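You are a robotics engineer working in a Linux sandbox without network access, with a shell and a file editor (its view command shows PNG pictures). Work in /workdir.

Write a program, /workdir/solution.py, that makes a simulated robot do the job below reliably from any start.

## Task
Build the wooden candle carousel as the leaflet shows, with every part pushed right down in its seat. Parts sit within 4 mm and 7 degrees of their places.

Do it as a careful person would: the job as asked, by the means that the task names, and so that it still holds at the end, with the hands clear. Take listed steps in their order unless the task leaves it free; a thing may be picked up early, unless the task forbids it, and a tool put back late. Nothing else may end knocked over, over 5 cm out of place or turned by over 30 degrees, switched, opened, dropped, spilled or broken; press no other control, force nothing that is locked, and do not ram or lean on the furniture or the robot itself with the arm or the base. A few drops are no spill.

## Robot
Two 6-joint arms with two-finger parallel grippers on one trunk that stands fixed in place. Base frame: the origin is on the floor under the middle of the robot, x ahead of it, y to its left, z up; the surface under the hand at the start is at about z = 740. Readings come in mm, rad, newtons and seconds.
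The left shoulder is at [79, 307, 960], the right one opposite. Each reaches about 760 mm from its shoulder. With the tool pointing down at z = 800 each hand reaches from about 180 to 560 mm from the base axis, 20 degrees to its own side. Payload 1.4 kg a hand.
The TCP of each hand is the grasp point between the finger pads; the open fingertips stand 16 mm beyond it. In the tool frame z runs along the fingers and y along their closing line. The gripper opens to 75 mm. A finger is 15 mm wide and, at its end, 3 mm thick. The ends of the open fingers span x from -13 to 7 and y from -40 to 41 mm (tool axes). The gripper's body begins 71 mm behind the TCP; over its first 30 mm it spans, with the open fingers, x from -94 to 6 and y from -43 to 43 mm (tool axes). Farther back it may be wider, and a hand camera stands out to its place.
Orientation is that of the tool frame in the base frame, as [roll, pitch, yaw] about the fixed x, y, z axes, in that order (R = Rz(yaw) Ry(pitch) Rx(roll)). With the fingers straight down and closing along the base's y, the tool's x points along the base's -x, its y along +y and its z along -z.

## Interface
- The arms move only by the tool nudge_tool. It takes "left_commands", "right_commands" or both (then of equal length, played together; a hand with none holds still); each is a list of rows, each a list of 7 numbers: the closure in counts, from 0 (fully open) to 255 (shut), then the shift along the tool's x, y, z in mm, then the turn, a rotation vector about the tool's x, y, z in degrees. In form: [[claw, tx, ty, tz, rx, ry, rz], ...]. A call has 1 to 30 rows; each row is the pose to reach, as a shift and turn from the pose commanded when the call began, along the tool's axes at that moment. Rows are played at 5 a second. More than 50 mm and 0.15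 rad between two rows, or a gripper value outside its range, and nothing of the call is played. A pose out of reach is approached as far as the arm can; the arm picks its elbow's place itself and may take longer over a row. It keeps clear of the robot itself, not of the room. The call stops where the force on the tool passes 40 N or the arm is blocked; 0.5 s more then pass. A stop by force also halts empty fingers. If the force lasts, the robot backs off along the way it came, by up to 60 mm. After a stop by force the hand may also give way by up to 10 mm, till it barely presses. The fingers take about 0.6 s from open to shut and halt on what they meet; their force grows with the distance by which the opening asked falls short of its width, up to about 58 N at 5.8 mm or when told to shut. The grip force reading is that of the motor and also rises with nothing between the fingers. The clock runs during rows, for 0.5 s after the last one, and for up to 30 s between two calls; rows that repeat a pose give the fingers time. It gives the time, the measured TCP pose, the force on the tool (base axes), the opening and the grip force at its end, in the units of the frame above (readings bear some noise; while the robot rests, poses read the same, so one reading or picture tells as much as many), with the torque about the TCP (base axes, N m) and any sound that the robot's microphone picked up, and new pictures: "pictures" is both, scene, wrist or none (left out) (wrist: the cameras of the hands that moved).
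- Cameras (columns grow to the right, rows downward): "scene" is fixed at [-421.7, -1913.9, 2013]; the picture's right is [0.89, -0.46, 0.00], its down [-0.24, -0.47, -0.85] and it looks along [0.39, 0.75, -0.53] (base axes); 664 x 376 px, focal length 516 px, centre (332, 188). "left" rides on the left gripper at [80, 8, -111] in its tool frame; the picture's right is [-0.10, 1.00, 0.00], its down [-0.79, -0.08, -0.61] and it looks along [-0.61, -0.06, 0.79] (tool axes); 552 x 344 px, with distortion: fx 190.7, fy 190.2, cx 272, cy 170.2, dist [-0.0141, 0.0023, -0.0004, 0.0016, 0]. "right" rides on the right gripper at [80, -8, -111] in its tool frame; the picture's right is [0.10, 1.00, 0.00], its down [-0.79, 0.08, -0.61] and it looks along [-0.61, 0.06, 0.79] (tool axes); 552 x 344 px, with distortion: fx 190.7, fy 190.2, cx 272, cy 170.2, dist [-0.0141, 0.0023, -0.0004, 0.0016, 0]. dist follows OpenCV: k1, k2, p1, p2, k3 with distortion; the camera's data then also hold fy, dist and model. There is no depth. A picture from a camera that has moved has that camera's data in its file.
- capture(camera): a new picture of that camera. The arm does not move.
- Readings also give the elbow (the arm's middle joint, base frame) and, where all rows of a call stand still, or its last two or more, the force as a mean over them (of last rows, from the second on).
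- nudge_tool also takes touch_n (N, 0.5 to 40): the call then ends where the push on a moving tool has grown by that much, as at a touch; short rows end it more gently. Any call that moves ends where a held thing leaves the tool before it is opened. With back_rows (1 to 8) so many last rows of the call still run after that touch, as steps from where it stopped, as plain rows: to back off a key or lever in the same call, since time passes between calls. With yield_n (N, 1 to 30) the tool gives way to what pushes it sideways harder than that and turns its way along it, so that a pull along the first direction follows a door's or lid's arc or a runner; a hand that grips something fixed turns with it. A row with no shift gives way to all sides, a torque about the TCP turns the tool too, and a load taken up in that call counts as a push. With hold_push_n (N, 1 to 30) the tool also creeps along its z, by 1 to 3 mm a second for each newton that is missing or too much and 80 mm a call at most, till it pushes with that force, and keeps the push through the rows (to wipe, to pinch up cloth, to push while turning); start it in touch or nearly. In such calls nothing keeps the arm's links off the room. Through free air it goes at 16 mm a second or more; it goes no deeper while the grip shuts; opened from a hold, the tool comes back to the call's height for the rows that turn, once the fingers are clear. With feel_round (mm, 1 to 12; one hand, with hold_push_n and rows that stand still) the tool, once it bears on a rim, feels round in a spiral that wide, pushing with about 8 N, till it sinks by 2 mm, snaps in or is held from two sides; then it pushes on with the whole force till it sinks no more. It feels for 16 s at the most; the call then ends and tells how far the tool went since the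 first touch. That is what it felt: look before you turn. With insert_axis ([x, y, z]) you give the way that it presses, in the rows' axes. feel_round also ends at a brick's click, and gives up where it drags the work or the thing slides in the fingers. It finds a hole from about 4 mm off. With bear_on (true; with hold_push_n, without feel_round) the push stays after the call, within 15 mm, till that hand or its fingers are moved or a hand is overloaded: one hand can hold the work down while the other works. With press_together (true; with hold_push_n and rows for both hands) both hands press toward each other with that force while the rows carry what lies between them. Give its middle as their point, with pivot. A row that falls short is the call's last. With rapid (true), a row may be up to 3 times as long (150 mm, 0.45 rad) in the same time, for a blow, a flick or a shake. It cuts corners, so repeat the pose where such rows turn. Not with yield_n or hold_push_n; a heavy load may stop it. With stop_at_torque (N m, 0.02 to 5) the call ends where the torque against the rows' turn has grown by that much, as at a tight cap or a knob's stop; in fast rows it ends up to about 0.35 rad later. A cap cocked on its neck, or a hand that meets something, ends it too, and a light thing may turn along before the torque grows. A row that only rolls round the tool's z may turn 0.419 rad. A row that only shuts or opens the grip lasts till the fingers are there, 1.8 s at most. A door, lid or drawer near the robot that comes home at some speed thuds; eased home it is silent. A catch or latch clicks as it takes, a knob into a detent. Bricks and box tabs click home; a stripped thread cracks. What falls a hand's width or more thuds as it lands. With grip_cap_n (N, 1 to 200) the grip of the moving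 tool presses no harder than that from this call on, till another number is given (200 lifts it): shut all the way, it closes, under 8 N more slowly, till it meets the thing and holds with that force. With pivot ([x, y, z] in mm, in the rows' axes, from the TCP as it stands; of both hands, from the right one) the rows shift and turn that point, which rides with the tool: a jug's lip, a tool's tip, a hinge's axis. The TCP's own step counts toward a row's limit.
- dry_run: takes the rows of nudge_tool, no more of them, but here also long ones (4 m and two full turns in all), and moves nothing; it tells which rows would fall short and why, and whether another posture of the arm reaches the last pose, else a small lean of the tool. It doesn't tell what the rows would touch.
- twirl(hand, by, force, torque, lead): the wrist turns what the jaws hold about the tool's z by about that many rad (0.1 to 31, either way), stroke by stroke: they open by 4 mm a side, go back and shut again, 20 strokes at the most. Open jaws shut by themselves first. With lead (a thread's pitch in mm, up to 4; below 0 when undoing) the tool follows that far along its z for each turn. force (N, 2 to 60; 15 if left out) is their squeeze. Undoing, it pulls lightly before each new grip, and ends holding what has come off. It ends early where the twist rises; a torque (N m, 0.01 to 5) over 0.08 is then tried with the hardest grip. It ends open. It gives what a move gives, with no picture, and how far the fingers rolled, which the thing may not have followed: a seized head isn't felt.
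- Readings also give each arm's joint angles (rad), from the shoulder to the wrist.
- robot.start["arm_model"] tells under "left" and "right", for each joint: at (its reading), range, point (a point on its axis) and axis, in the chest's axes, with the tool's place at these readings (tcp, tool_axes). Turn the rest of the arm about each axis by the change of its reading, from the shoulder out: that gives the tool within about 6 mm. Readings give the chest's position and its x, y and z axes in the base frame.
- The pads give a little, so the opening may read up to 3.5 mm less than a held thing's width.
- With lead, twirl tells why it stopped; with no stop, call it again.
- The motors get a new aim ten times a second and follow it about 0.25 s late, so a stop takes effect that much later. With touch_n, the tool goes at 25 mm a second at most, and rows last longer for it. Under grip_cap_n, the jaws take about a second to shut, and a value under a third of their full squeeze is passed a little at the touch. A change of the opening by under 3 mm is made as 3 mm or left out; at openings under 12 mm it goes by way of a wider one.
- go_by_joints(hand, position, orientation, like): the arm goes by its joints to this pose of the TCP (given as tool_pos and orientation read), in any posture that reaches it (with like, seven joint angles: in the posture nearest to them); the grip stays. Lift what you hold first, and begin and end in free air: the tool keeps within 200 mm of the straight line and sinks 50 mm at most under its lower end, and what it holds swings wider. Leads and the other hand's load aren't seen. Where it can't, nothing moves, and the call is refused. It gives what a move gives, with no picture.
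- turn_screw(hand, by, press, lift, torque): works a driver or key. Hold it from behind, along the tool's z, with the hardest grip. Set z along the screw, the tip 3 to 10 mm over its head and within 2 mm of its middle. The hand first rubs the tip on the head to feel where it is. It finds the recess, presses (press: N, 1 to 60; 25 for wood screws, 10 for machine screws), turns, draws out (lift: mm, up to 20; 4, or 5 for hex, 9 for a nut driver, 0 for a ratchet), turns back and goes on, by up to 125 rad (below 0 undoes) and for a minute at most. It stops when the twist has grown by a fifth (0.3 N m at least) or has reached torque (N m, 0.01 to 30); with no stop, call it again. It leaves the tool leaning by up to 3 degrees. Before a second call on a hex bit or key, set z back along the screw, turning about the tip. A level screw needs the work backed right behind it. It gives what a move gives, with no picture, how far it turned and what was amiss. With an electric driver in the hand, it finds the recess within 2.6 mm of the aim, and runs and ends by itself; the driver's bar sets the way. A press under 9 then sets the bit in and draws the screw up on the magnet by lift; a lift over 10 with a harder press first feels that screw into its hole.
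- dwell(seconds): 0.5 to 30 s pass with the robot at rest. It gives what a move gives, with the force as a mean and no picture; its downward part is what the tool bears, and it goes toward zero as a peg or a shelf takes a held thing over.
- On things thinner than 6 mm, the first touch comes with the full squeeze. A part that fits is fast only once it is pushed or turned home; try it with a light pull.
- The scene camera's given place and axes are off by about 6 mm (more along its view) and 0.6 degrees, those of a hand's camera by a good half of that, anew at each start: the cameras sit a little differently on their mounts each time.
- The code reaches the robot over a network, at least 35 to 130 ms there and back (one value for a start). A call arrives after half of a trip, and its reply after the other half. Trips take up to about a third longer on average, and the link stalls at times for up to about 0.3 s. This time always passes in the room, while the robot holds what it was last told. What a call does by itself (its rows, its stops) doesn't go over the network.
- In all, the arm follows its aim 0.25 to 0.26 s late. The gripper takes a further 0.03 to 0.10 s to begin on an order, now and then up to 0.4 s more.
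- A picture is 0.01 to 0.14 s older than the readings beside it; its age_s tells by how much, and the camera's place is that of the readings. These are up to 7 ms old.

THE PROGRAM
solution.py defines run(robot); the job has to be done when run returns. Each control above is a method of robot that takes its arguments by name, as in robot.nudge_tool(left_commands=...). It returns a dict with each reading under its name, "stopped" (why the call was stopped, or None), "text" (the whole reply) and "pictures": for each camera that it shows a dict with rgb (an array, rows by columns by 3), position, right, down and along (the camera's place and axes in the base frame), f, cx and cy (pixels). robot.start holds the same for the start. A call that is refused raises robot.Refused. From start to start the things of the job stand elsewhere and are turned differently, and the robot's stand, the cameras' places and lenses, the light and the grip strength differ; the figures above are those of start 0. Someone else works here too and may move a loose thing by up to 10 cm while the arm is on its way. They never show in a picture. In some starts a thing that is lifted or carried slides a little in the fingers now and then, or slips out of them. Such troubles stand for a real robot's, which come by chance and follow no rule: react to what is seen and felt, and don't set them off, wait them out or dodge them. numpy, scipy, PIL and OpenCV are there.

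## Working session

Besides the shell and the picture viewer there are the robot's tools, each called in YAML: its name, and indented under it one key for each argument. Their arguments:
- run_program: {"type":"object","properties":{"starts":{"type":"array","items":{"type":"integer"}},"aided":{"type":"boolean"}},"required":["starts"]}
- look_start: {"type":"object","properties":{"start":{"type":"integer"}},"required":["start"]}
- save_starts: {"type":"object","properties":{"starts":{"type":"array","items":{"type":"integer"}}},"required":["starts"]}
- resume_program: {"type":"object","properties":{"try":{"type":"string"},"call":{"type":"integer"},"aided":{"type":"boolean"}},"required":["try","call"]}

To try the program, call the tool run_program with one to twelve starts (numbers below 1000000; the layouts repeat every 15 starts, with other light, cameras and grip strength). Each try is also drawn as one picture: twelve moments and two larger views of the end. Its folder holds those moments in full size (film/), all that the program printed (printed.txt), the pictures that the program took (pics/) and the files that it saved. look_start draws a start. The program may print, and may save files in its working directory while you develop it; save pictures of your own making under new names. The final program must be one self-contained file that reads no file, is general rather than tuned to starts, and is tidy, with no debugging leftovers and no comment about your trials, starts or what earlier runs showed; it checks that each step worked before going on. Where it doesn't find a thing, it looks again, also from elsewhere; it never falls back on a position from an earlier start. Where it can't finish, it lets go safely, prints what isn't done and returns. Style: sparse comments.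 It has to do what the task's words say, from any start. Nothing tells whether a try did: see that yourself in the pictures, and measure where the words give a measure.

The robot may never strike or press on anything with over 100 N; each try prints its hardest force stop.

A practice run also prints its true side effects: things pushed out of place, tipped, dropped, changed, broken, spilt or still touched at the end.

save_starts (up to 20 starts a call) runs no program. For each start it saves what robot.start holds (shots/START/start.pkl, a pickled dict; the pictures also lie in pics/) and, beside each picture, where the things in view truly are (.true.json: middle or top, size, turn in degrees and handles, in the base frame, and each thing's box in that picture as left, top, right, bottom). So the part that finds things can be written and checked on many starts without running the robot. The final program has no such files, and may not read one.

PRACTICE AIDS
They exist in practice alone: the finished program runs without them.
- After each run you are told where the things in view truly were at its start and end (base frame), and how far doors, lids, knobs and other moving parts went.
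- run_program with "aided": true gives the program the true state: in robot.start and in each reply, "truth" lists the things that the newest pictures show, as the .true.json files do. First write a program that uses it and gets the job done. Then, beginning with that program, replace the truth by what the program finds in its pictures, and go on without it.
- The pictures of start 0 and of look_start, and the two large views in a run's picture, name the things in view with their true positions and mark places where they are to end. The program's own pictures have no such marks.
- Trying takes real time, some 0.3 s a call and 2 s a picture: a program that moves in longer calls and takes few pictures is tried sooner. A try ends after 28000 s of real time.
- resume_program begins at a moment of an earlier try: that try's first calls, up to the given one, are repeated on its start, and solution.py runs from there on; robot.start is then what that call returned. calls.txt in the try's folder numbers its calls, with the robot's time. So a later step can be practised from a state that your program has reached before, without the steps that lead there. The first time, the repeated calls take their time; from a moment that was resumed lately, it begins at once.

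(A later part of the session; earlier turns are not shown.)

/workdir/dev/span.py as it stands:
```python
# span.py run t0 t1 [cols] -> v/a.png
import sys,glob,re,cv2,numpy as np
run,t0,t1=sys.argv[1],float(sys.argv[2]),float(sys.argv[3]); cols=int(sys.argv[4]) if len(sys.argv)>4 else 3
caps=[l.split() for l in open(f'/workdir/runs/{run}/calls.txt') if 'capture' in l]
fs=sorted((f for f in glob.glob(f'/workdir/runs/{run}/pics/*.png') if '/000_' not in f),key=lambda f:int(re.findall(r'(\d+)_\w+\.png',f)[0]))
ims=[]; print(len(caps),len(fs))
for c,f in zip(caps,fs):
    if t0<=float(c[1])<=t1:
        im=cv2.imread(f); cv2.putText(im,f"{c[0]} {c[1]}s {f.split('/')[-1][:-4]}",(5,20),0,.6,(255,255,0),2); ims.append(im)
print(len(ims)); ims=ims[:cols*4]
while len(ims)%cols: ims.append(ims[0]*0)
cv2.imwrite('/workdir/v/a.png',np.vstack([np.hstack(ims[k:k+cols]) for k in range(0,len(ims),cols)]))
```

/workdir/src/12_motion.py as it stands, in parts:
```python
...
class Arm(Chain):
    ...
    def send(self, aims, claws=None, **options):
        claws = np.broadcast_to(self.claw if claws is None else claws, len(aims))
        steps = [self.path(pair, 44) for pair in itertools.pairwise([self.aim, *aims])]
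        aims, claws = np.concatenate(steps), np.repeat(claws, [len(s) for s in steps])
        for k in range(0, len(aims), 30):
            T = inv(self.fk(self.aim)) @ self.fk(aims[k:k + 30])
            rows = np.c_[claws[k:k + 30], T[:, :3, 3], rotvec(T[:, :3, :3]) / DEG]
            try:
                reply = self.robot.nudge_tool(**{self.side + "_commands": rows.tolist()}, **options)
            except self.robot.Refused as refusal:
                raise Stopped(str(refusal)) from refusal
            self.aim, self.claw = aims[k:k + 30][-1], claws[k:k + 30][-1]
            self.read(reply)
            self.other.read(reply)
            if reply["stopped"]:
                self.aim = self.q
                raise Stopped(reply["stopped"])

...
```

View /workdir/runs/043_start113/film.png

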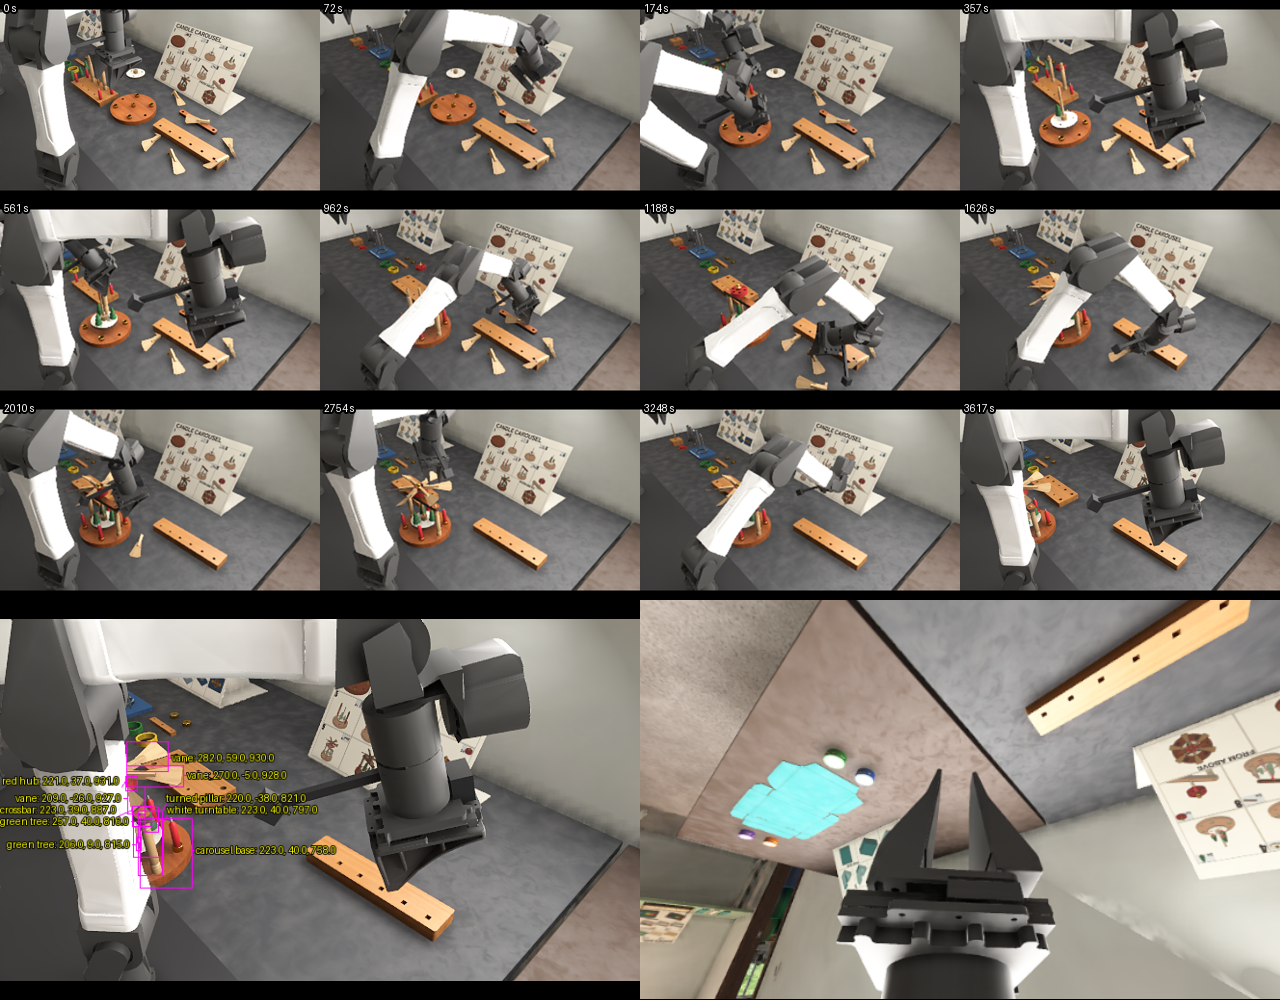

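View /workdir/v/a.png

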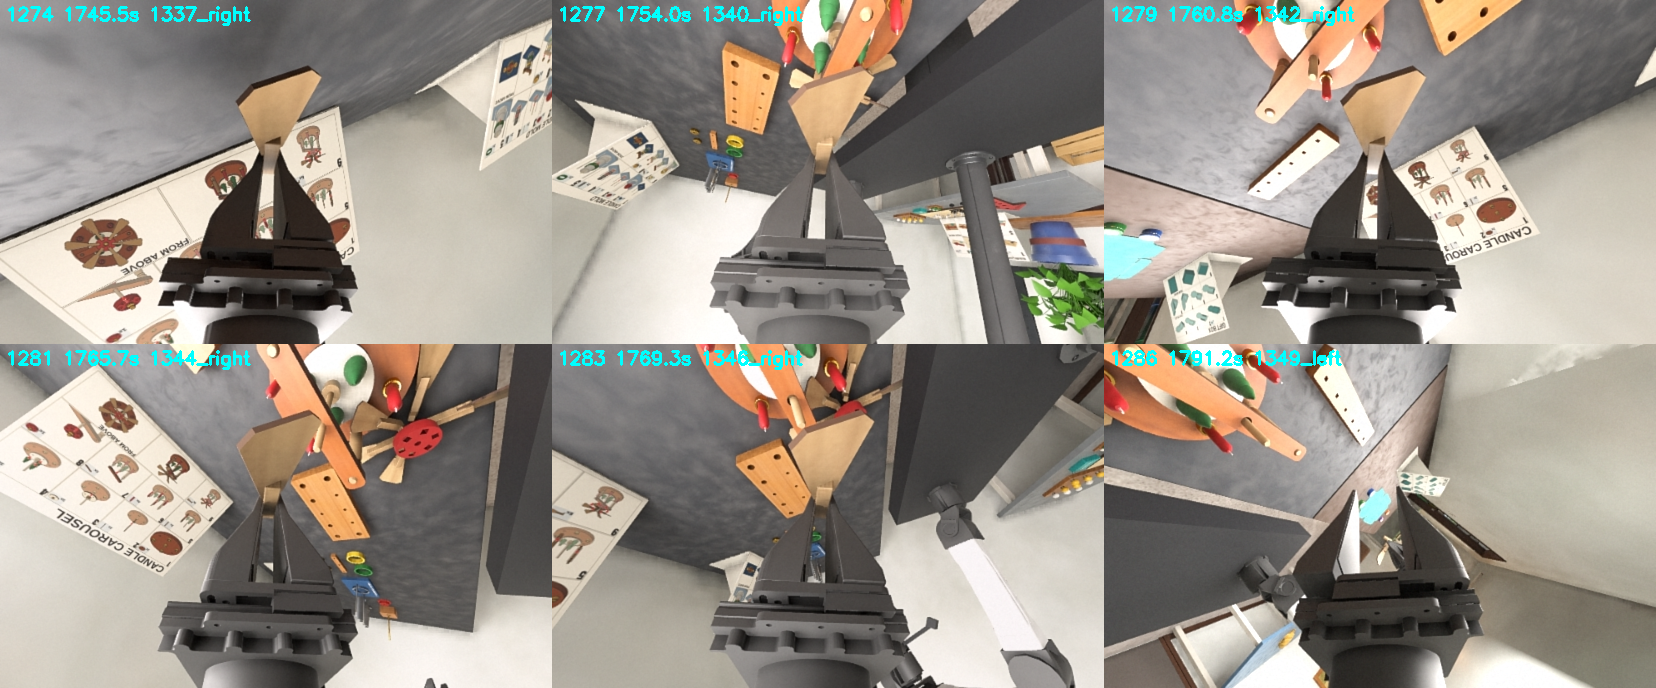

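View /workdir/v/b.png

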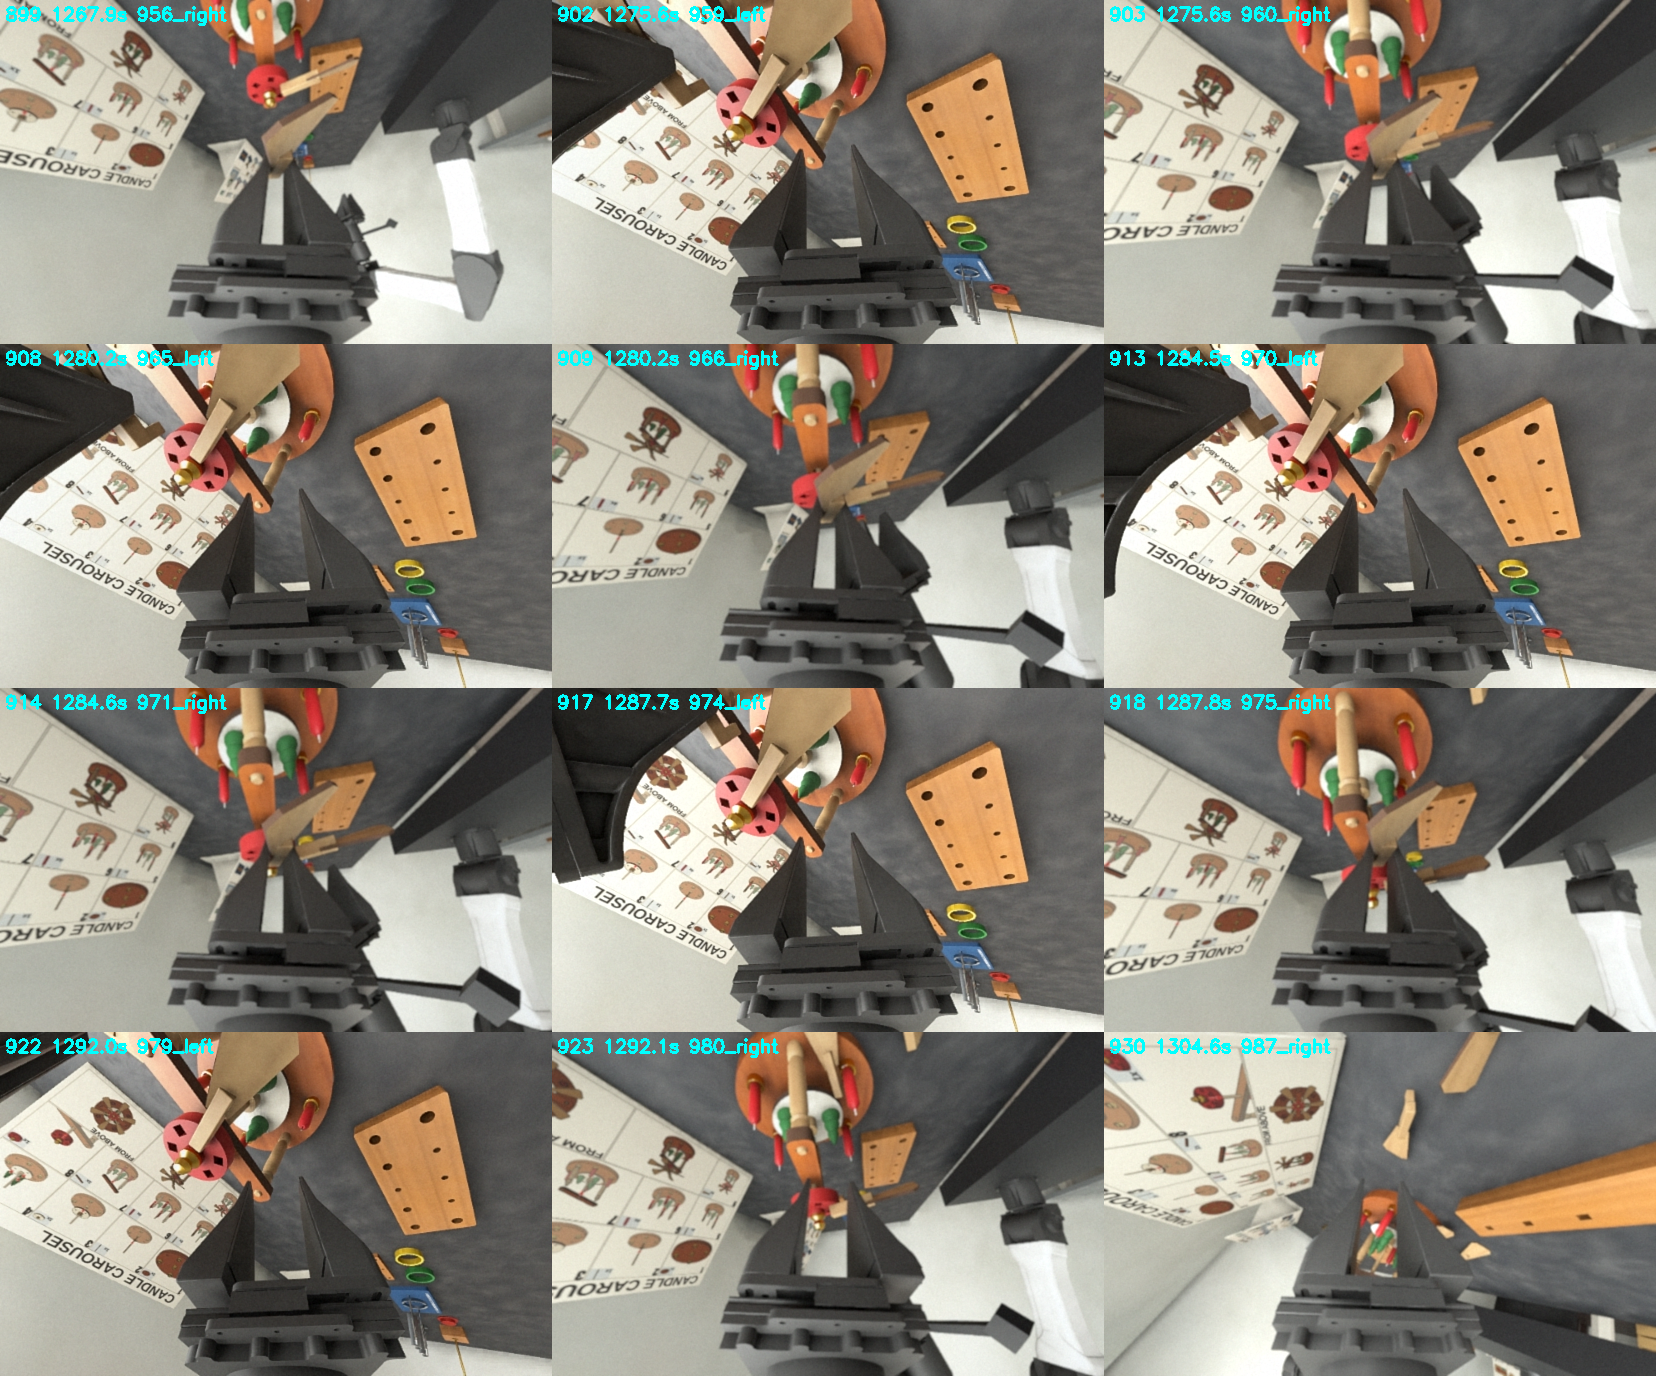

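```bash
cd /workdir && sed -i 's/ims=ims\[:cols\*4\]/ims=[cv2.resize(i,(414,258),interpolation=cv2.INTER_AREA) for i in ims[-cols*4:]]/' dev/span.py; python3 dev/span.py 043_start113 1660 1745 4 && cp v/a.png v/b.png; python3 dev/span.py 043_start128 1640 1746 4 && cp v/a.png v/c.png; python3 dev/span.py 043_start133 1985 2125 4; awk '$2>1690 && $2<1756' runs/043_start128/calls.txt | tr '\n' ';' | sed 's/nudge_tool/n/g; s/ s / /g'
```

```text
553 553
7
554 554
11
442 442
20
1242 1691.7 n;1243 1693.3 n;1244 1699.0 n;1245 1700.3 n;1246 1700.3 capture;1247 1701.8 n;1248 1701.9 capture;1249 1703.8 n;1250 1704.8 n;1251 1705.8 n;1252 1706.8 n;1253 1707.7 n;1254 1708.7 n;1255 1710.1 n;1256 1712.8 n;1257 1717.0 n;1258 1718.0 n;1259 1719.2 n;1260 1720.7 n;1261 1720.8 capture;1262 1727.3 n;1263 1733.8 n;1264 1734.8 n;1265 1734.8 capture;1266 1737.0 n;1267 1737.0 capture;1268 1738.5 n;1269 1739.5 n;1270 1740.9 n;1271 1741.9 n;1272 1743.8 n;1273 1745.4 n;1274 1745.5 capture;1275 1752.4 n;1276 1753.9 n;1277 1754.0 capture;
```

View /workdir/v/b.png

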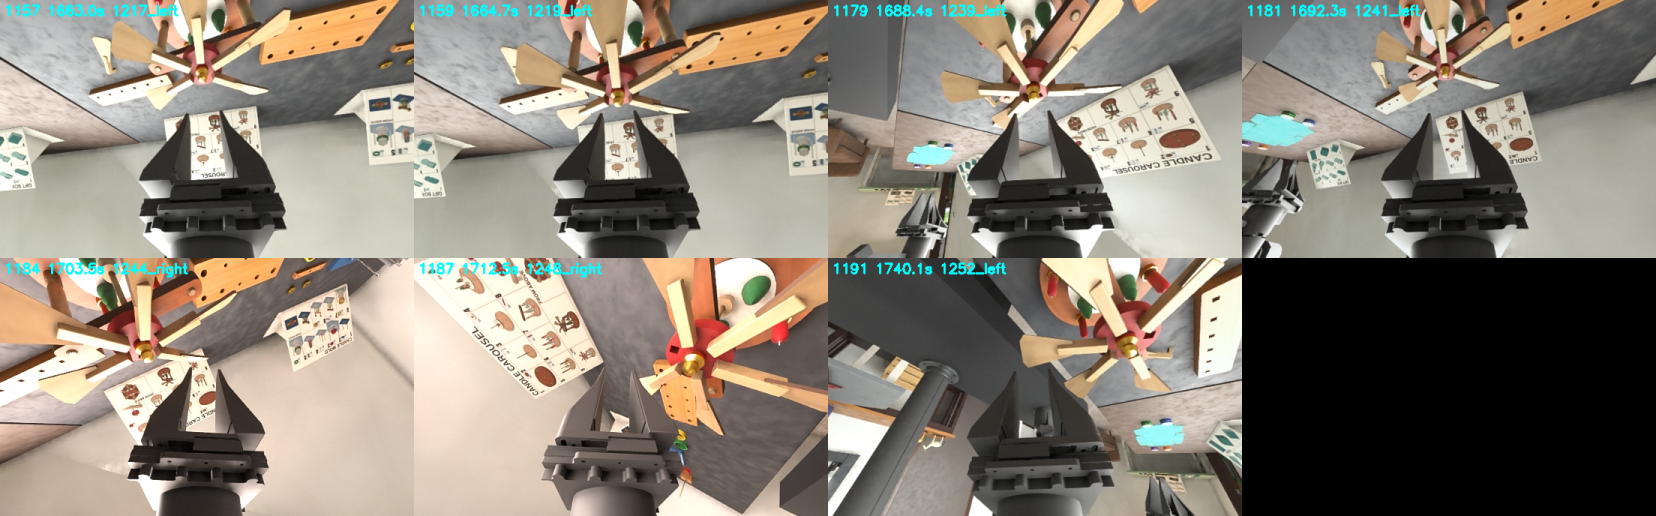

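View /workdir/v/c.png

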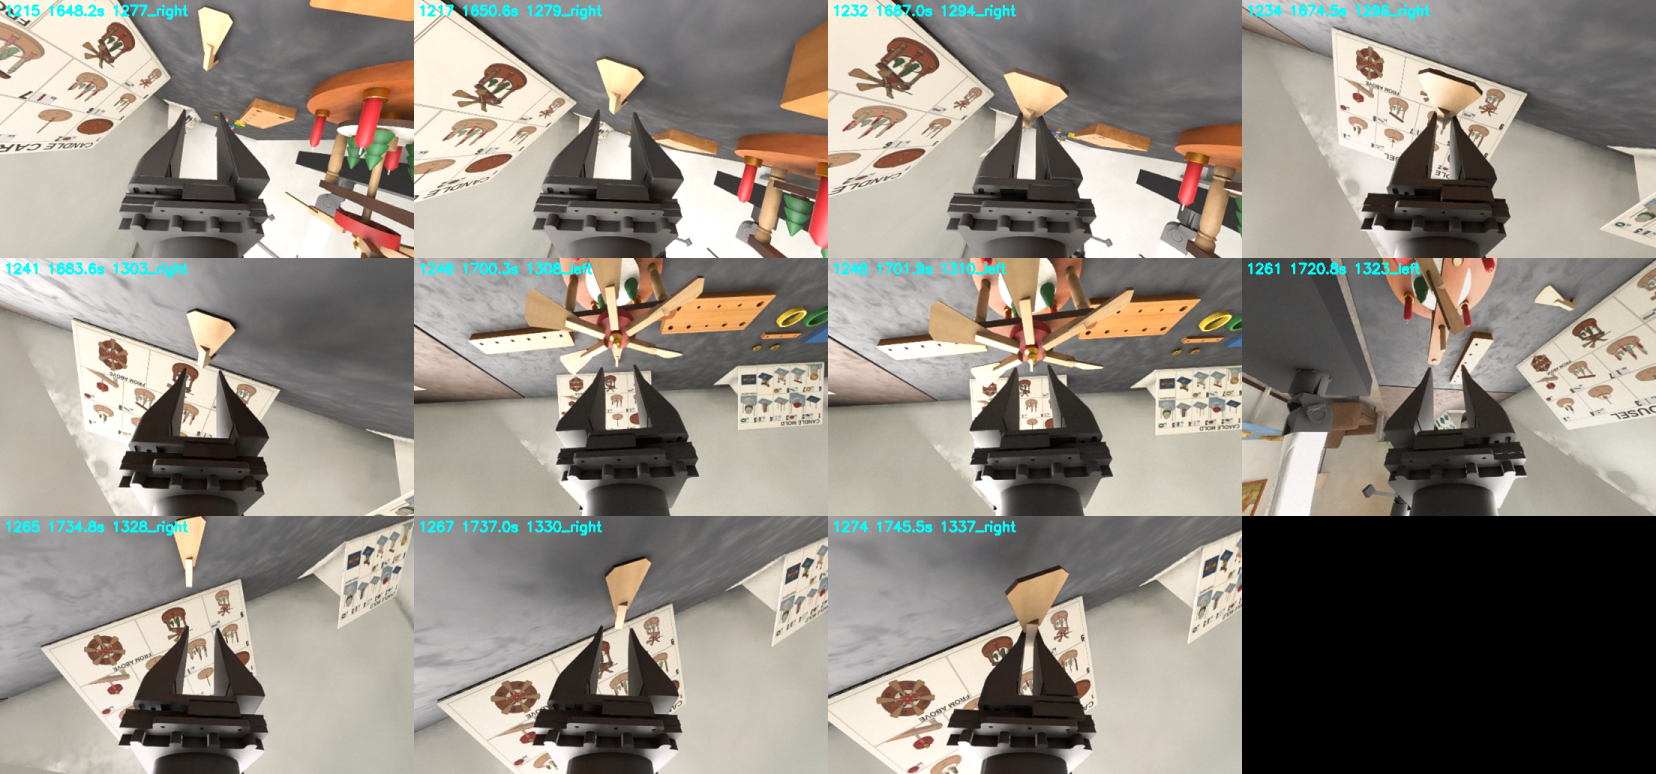

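View /workdir/v/a.png

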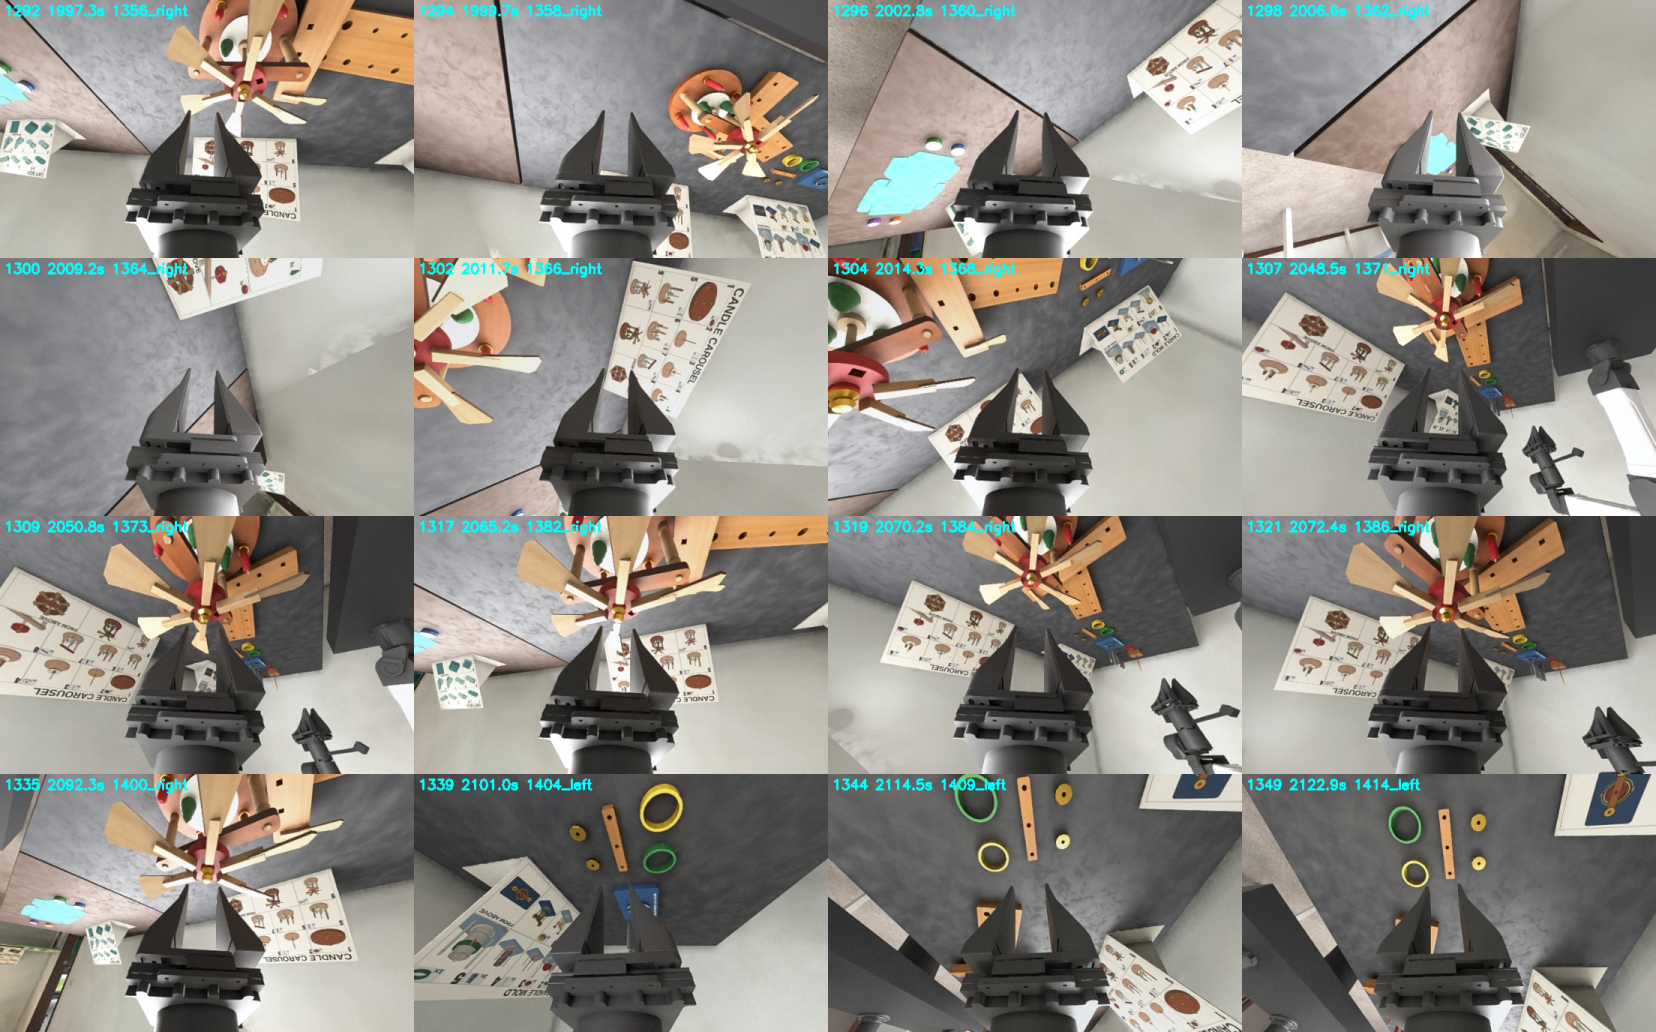

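```bash
cd /workdir; wc -l src/*; cat src/70_handle*
```

```text
    96 src/00_head.py
   181 src/05_shape.py
   126 src/10_arm.py
   178 src/12_motion.py
    97 src/15_parts.py
   142 src/20_view.py
    99 src/30_calib.py
   133 src/35_fit.py
   171 src/40_world.py
   159 src/45_room.py
   190 src/50_grasps.py
   149 src/55_plan.py
    30 src/60_survey.py
   263 src/62_find.py
   129 src/64_move.py
   242 src/66_look.py
   222 src/70_handle.py
   281 src/75_seat.py
   228 src/80_job.py
  3116 total


# ---------------------------------------------------------------- handling

GRIP = {TREE: 30, VANE: 50}
SHUT_TIPS = np.array([(x, y, 16) for x in (-4, 5.5) for y in (-2, 2)])


class Handler(Watcher):
    """Takes things, sets them down and turns them."""

    def approach(self, arm, T, point, focus=None, opening=None):
        """Goes near T, and looks whether all is still as it was."""
        self.travel(arm, self.vantage(arm, T, arm.opening if opening is None else opening))
        if opening is not None and abs(opening - arm.opening) > 1:
            arm.grip(opening)
        self.check(arm, point, focus)

    def grasp(self, plan, thing, force, rise=0):
        """Closes the fingers on the thing."""
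        arm, planned, opening = plan.arm, thing.place, opening_for(plan.width)
        #D note("grasp", thing.part.name, show(plan, thing))
        for near in (False, True):
            if near:
                self.travel(arm, thing.place @ plan.grasp @ BACK)
                self.check(arm, thing.middle, thing)
            else:
                self.approach(arm, planned @ plan.grasp @ BACK, thing.middle, thing, opening)
            T = thing.place @ plan.grasp
            if (norm(offset(thing.place, planned) * [1, 1, 1, 50, 50, 50]) > 15
                    or crowding(Room(self.world, arm, [thing]), T[None], np.array([opening - 1]), rise, 2)[0] == np.inf):
                raise Trouble("the grasp doesn't suit")
        for depth, step in ((-7, 12), (0, 3)):
            arm.move(arm.line(T @ pose([0, 0, depth]), step))
            arm.home_in(ORIGIN, apply(T, [0, 0, depth]), 0, 0.7)
        #D note("  at grasp", offset(inv(thing.place) @ arm.place, plan.grasp) * [1, 1, 1, 57, 57, 57])
        arm.grip(0, force, 6)
        #D note("  width", arm.opening, "of", round(plan.width, 1))
        if arm.opening < 0.5 * plan.width - 1.5 or arm.opening > plan.width + 7:
            self.let_go(arm, opening)
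            if thing.holder is None:
                self.study(thing)
            else:
                self.world.loosen(thing, *sway(thing))
            raise Trouble("the fingers missed")

    def let_go(self, arm, opening):
        arm.relax()
        arm.grip(opening, None, 2)
        arm.move(arm.line(arm.place @ BACK, 10))

    def take(self, plan, thing, rise=RISE):
        """Takes the thing, lifts it and sees how it lies in the hand."""
        arm, world = plan.arm, self.world
        self.grasp(plan, thing, GRIP.get(thing.part, 43), rise)
        lifted = shifted(thing.place @ plan.grasp, UP * rise)
        world.hand_over(thing, arm)
        thing.seat, thing.width = None, arm.opening
        as_it_lay = shifted(thing.local, -EY * apply(thing.local, plan.grasp[:3, 3])[1])
        thing.local = squared(thing.part, as_it_lay, arm.opening)
        askew = norm(offset(thing.local, as_it_lay)[3:])
        world.loosen(thing, [1, 0.3, 1, 0.04, 0.04, 0.04] + askew * np.array([3, 0, 3, 0.1, 0.3, 0.1]), plan.grasp[:3, 3])
        if rise:
            arm.move(arm.line(lifted, 10))
        views = [arm.view()]
        if askew > 0.1:
            self.track(views, thing, *sway(thing), [thing.local, as_it_lay])
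        score = self.see(views, [thing]).get(thing, 1)
        #D note("  in hand", offset(inv(thing.local), plan.grasp) * [1, 1, 1, 57, 57, 57], arm.opening)
        if score < 0.25 or arm.opening < thing.width - 5:
            raise Trouble("the thing isn't in the hand as it should be")

    def goal_costs(self, arm, thing, goals, step=None, least=0.035):
        """What it costs to bring the thing, as it lies in the hand, to each of the goals."""
        cost = stretch(arm, goals @ inv(thing.local), least)
        k = np.nonzero(np.isfinite(cost))[0]
        cost[k] += arrival(Room(self.world, arm), step, goals[k], inv(thing.local), np.full(len(k), thing.width), 3)
        return cost

    def set_down(self, arm, thing, wish=None):
        """Sets the thing on a free spot of the table, if it can on the one that the plan wishes."""
        let_go, lying, cost = free_spots(Room(self.world, arm), thing, inv(thing.local)[None], 2500)
        cost += norm((let_go - (wish.goal if wish else thing.place))[:, :2, 3]) / 80
        if wish:
            let_go, lying, cost = np.r_[[wish.goal], let_go], np.r_[[wish.lying], lying], np.r_[-4, cost]
        cost += self.goal_costs(arm, thing, let_go)
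        if not np.isfinite(cost).any():
            raise Trouble("no place to set it down")
        let_go, lying = let_go[cost.argmin()], lying[cost.argmin()]
        #D note("set down", thing.part.name, let_go[:3, 3], round(cost.min(), 1))
        self.approach(arm, shifted(let_go, UP * 25) @ inv(thing.local), let_go[:3, 3])
        self.travel(arm, shifted(let_go, UP * 25) @ inv(thing.local))
        T = let_go @ inv(thing.local)
        T = shifted(T, UP * max(0, 1 - Room.fingertips(T[None], opening_for(thing.width))[0]))
        arm.move(arm.line(shifted(T, UP * 5), 8))
        arm.lower(ORIGIN, T[2, 3] - 0.5, 3)
        self.lay(thing, shifted(lying, (thing.place - let_go)[:3, 3] * [1, 1, 0]))
        self.let_go(arm, opening_for(thing.width))
        self.check(arm, thing.middle, thing)

    def spin(self, wheel, handle, angle):
        """Turns the turntable or the hub, by as much of the angle as one swing allows."""
        grasps, riders = Grasps(handle.part), [t for t in self.world.things if t.rides_on(wheel)]
        for swing in np.clip(angle, -1.3, 1.3) * np.array([1, 0.6, 0.3]):
            best, stages = Plan(), handle.place @ turn(UP, swing * np.array([0.33, 0.67, 1]))
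            for room, bare in zip(self.rooms([handle]), self.rooms([handle] + riders)):
                k, cost = grasps.at(room, handle.place, False, 0)
                steep = (grasps.poses[k, 2, 2] < -0.33) | (handle.part is SPINDLE)
                cost += np.where((abs(grasps.poses[k, 2, 1]) < 0.01) & (grasps.width[k] < 20) & steep, 0, np.inf)
                cost += stretch(room.arm, stages[:, None] @ grasps.poses[k], 0.05).max(0)
                some = cheapest(cost, 100)
                k, cost = k[some], cost[some]
                cost += np.max([crowding(bare, T @ grasps.poses[k], opening_for(grasps.width[k]), 0) for T in stages], 0)
                if len(k) and cost.min() < best.cost:
                    best = Plan(room.arm, grasps, k[cost.argmin()], stages[-1], 0, cost.min())
            if best.arm:
                break
        else:
            raise Trouble("no way to turn it")
        arm, before = best.arm, wheel.local
        self.grasp(best, handle, 15)
        turns = turn(UP, np.linspace(0, swing, int(abs(swing) / 0.08) + 2)[1:])
        axis, start = pose(apply(handle.place, [0, 0, best.grasp[2, 3]])), arm.place
        try:
            arm.move(list(arm.solve(axis @ turns @ inv(axis) @ start, 2)[0]))
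        except Stopped:
            arm.sync()
        wheel.local = before @ turn(UP, offset(arm.place, start)[5])
        self.let_go(arm, opening_for(best.width))
        self.world.loosen(wheel, [0, 0, 0, 0, 0, 0.1])
        self.see([arm.view()], self.world.all(BASE) + self.world.all(SPINDLE) + riders)
        #D note("  spun", round(swing / DEG), offset(wheel.local, before) * [1, 1, 1, 57, 57, 57])

    def strain(self, P):
        """How hard it is for each arm to work at these places."""
        return np.array([(np.maximum(norm(P[..., :2] - arm.points[0, :2]) - 430, 0) / 85) ** 2 for arm in self.arms])

    def draw_near(self, base):
        """Slides the bare base by its bearing to where both arms can work on it well."""
        rooms, start, n = self.rooms([base]), base.place[:3, 3], 4000
        ends = np.c_[RANDOM.uniform(325, 520, n), RANDOM.uniform(-250, 250, n), np.full(n, start[2])]
        bends = start + (ends - start) * RANDOM.uniform(0, 1, (n, 1)) + RANDOM.normal(0, 40, (n, 3)) * [1, 1, 0]
        tracks = np.concatenate([np.linspace(0 * ends + start, bends, 12), np.linspace(bends, ends, 12)])
        gaps = cKDTree(floor_plan(rooms[0])).query(tracks)[0] - BASE.radius
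        cost = self.strain(ends).sum(0) + penalty(gaps[-1], 12, 50) + norm(np.diff(tracks, axis=0)).sum(0) / 300
        cost += penalty(gaps.min(0) - min(gaps[0, 0], 12), -2, 0) + np.where(tracks[..., 0].min(0) < 300, np.inf, 0)
        k = cheapest(np.where(cost < self.strain(start).sum() - 0.3, cost, np.inf), 20, 0)
        plan = carry_plan(rooms, base, shifted(base.place, ends[k] - start), cost[k] * 3) if len(k) else Plan()
        #D note("base", show(plan, base), cost[k[:1]], self.strain(start))
        if not plan.arm:
            return
        arm, k = plan.arm, k[plan.index]
        self.grasp(plan, base, 45)
        self.world.hand_over(base, arm)
        base.width, grip = arm.opening, shifted(arm.place, -start)
        try:
            for corner in (start + UP * 8, bends[k] + UP * 8, ends[k] + UP * 8, ends[k]):
                arm.move(arm.line(shifted(grip, corner), 10))
        finally:
            self.lay(base, pose([*base.place[:2, 3], start[2]]) @ turn(UP, np.arctan2(*base.place[1::-1, 0])))
            self.let_go(arm, opening_for(plan.width))
        self.check(arm, base.middle, base)

    def drag_plan(self, thing):
        """The best way to draw a low thing to a handier place with a fingertip: cost, arm, tool pose, tip and shift."""
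        part, place, n = thing.part, thing.place, 3000
        P = apply(place, coarse(part, 2.5))

        def depth(points):
            return -part.distance(apply(inv(place), points))

        rim = np.array([EX, -EX, EY, -EY])
        P = P[(depth(P[:, None] + 3.5 * rim - 1.2 * UP).min(1) > 0) & (depth(P + 4 * UP) < -3.3) & (P[:, 2] < TABLE + 22)]
        best = np.inf, None
        if not len(P):
            return best
        P, rooms = P[RANDOM.integers(len(P), size=n)], self.rooms([thing])
        shifts = turn(UP, np.sort(RANDOM.uniform(0, 2 * np.pi, n)))[:, :3, 0] * RANDOM.uniform(30, 140, (n, 1))
        gaps = np.array([least_gap(part, shifted(place, shifts * t), floor_plan(rooms[0])) for t in np.linspace(0, 1, 7)])
        hardship = [self.strain(thing.middle + shifts * t).min(0) + (FAR - gaps[-t]) / 10 for t in (0, 1)]
        cost = hardship[1] + abs(np.cross(P - thing.middle, unit(shifts))[:, 2]) / 15 + norm(shifts) / 100
        cost += 1.5 * (depth(P[:, None] + 7 * rim - 1.2 * UP) < 0).sum(1)
        tips_over = depth(P + 0.8 * (P[:, 2:] - TABLE) * unit(shifts) - 1.2 * UP) < 0
        cost[tips_over | (hardship[1] > hardship[0] - 0.5) | (gaps[1:].min(0) < np.minimum(gaps[0] - 1, 5))] = np.inf
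        cost[(thing.middle + shifts)[:, 0] < 260] = np.inf
        for room, full in zip(rooms, self.rooms()):
            k = np.repeat(cheapest(cost, 300), 20)
            heading = np.arctan2(*(thing.middle - room.arm.points[0])[1::-1]) + RANDOM.normal(0, 0.4, len(k))
            T = aimed(heading, RANDOM.uniform(0.2, 1.05, len(k))) @ turn(UP, RANDOM.uniform(-2, 2, len(k)))
            tips = SHUT_TIPS[(T[:, 2, :3] @ SHUT_TIPS.T).argmin(1)]
            T = shifted(T @ pose(-tips), P[k])
            total = cost[k] + stretch(room.arm, T, 0.08) + stretch(room.arm, shifted(T, shifts[k]), 0.08)
            some = cheapest(total, 300)
            k, T, tips, total, shut = k[some], T[some], tips[some], total[some], np.zeros(len(some))
            total += tightness(full, shifted(T, UP * 8), shut, 0)
            total += np.max([crowding(room, shifted(T, shifts[k] * t), shut, 25) for t in (0, 0.33, 0.67, 1)], 0)
            if len(k) and total.min() < best[0]:
                j = total.argmin()
                best = total[j], room.arm, T[j], tips[j], shifts[k[j]]
        return best

    def drag(self, thing, arm, T, tip, shift):
        planned, above = thing.place, pose(UP * 25)
        #D note("drag", thing.part.name, arm.side, thing.middle, shift, "tilt", np.arccos(-T[2, 2]) / DEG)
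        self.approach(arm, above @ T, thing.middle, thing, 0)
        self.travel(arm, above @ T)
        self.check(arm, thing.middle, thing)
        if norm(thing.middle - apply(planned, thing.part.middle)) > 12:
            raise Trouble("the thing has moved")
        T = shifted(T, apply(thing.place @ inv(planned) @ T, tip) - apply(T, tip))
        arm.move(arm.line(shifted(T, UP * 5), 8))
        arm.home_in(tip, apply(T, tip), 4, 0.8)
        arm.feel_down(tip, apply(T, tip)[2] - np.array([0, 2, 4]))
        poses = shifted(T, np.r_[[ORIGIN] * 2, np.linspace(ORIGIN, shift, int(norm(shift) / 7) + 2), [shift]])
        forces = [-2 * UP, -4 * UP, -4 * UP] + [1.6 * unit(shift) - 4 * UP] * (len(poses) - 3)
        arm.follow(arm.solve(poses, 2)[0], (apply(poses, tip), forces))
        self.lay(thing, shifted(thing.place, (apply(arm.place, tip) - apply(T, tip)) * [1, 1, 0]))
        arm.relax()
        arm.move(arm.line(above @ arm.place, 10))
        self.get_clear(arm)
        arm.grip(45)
        self.study(thing)
```

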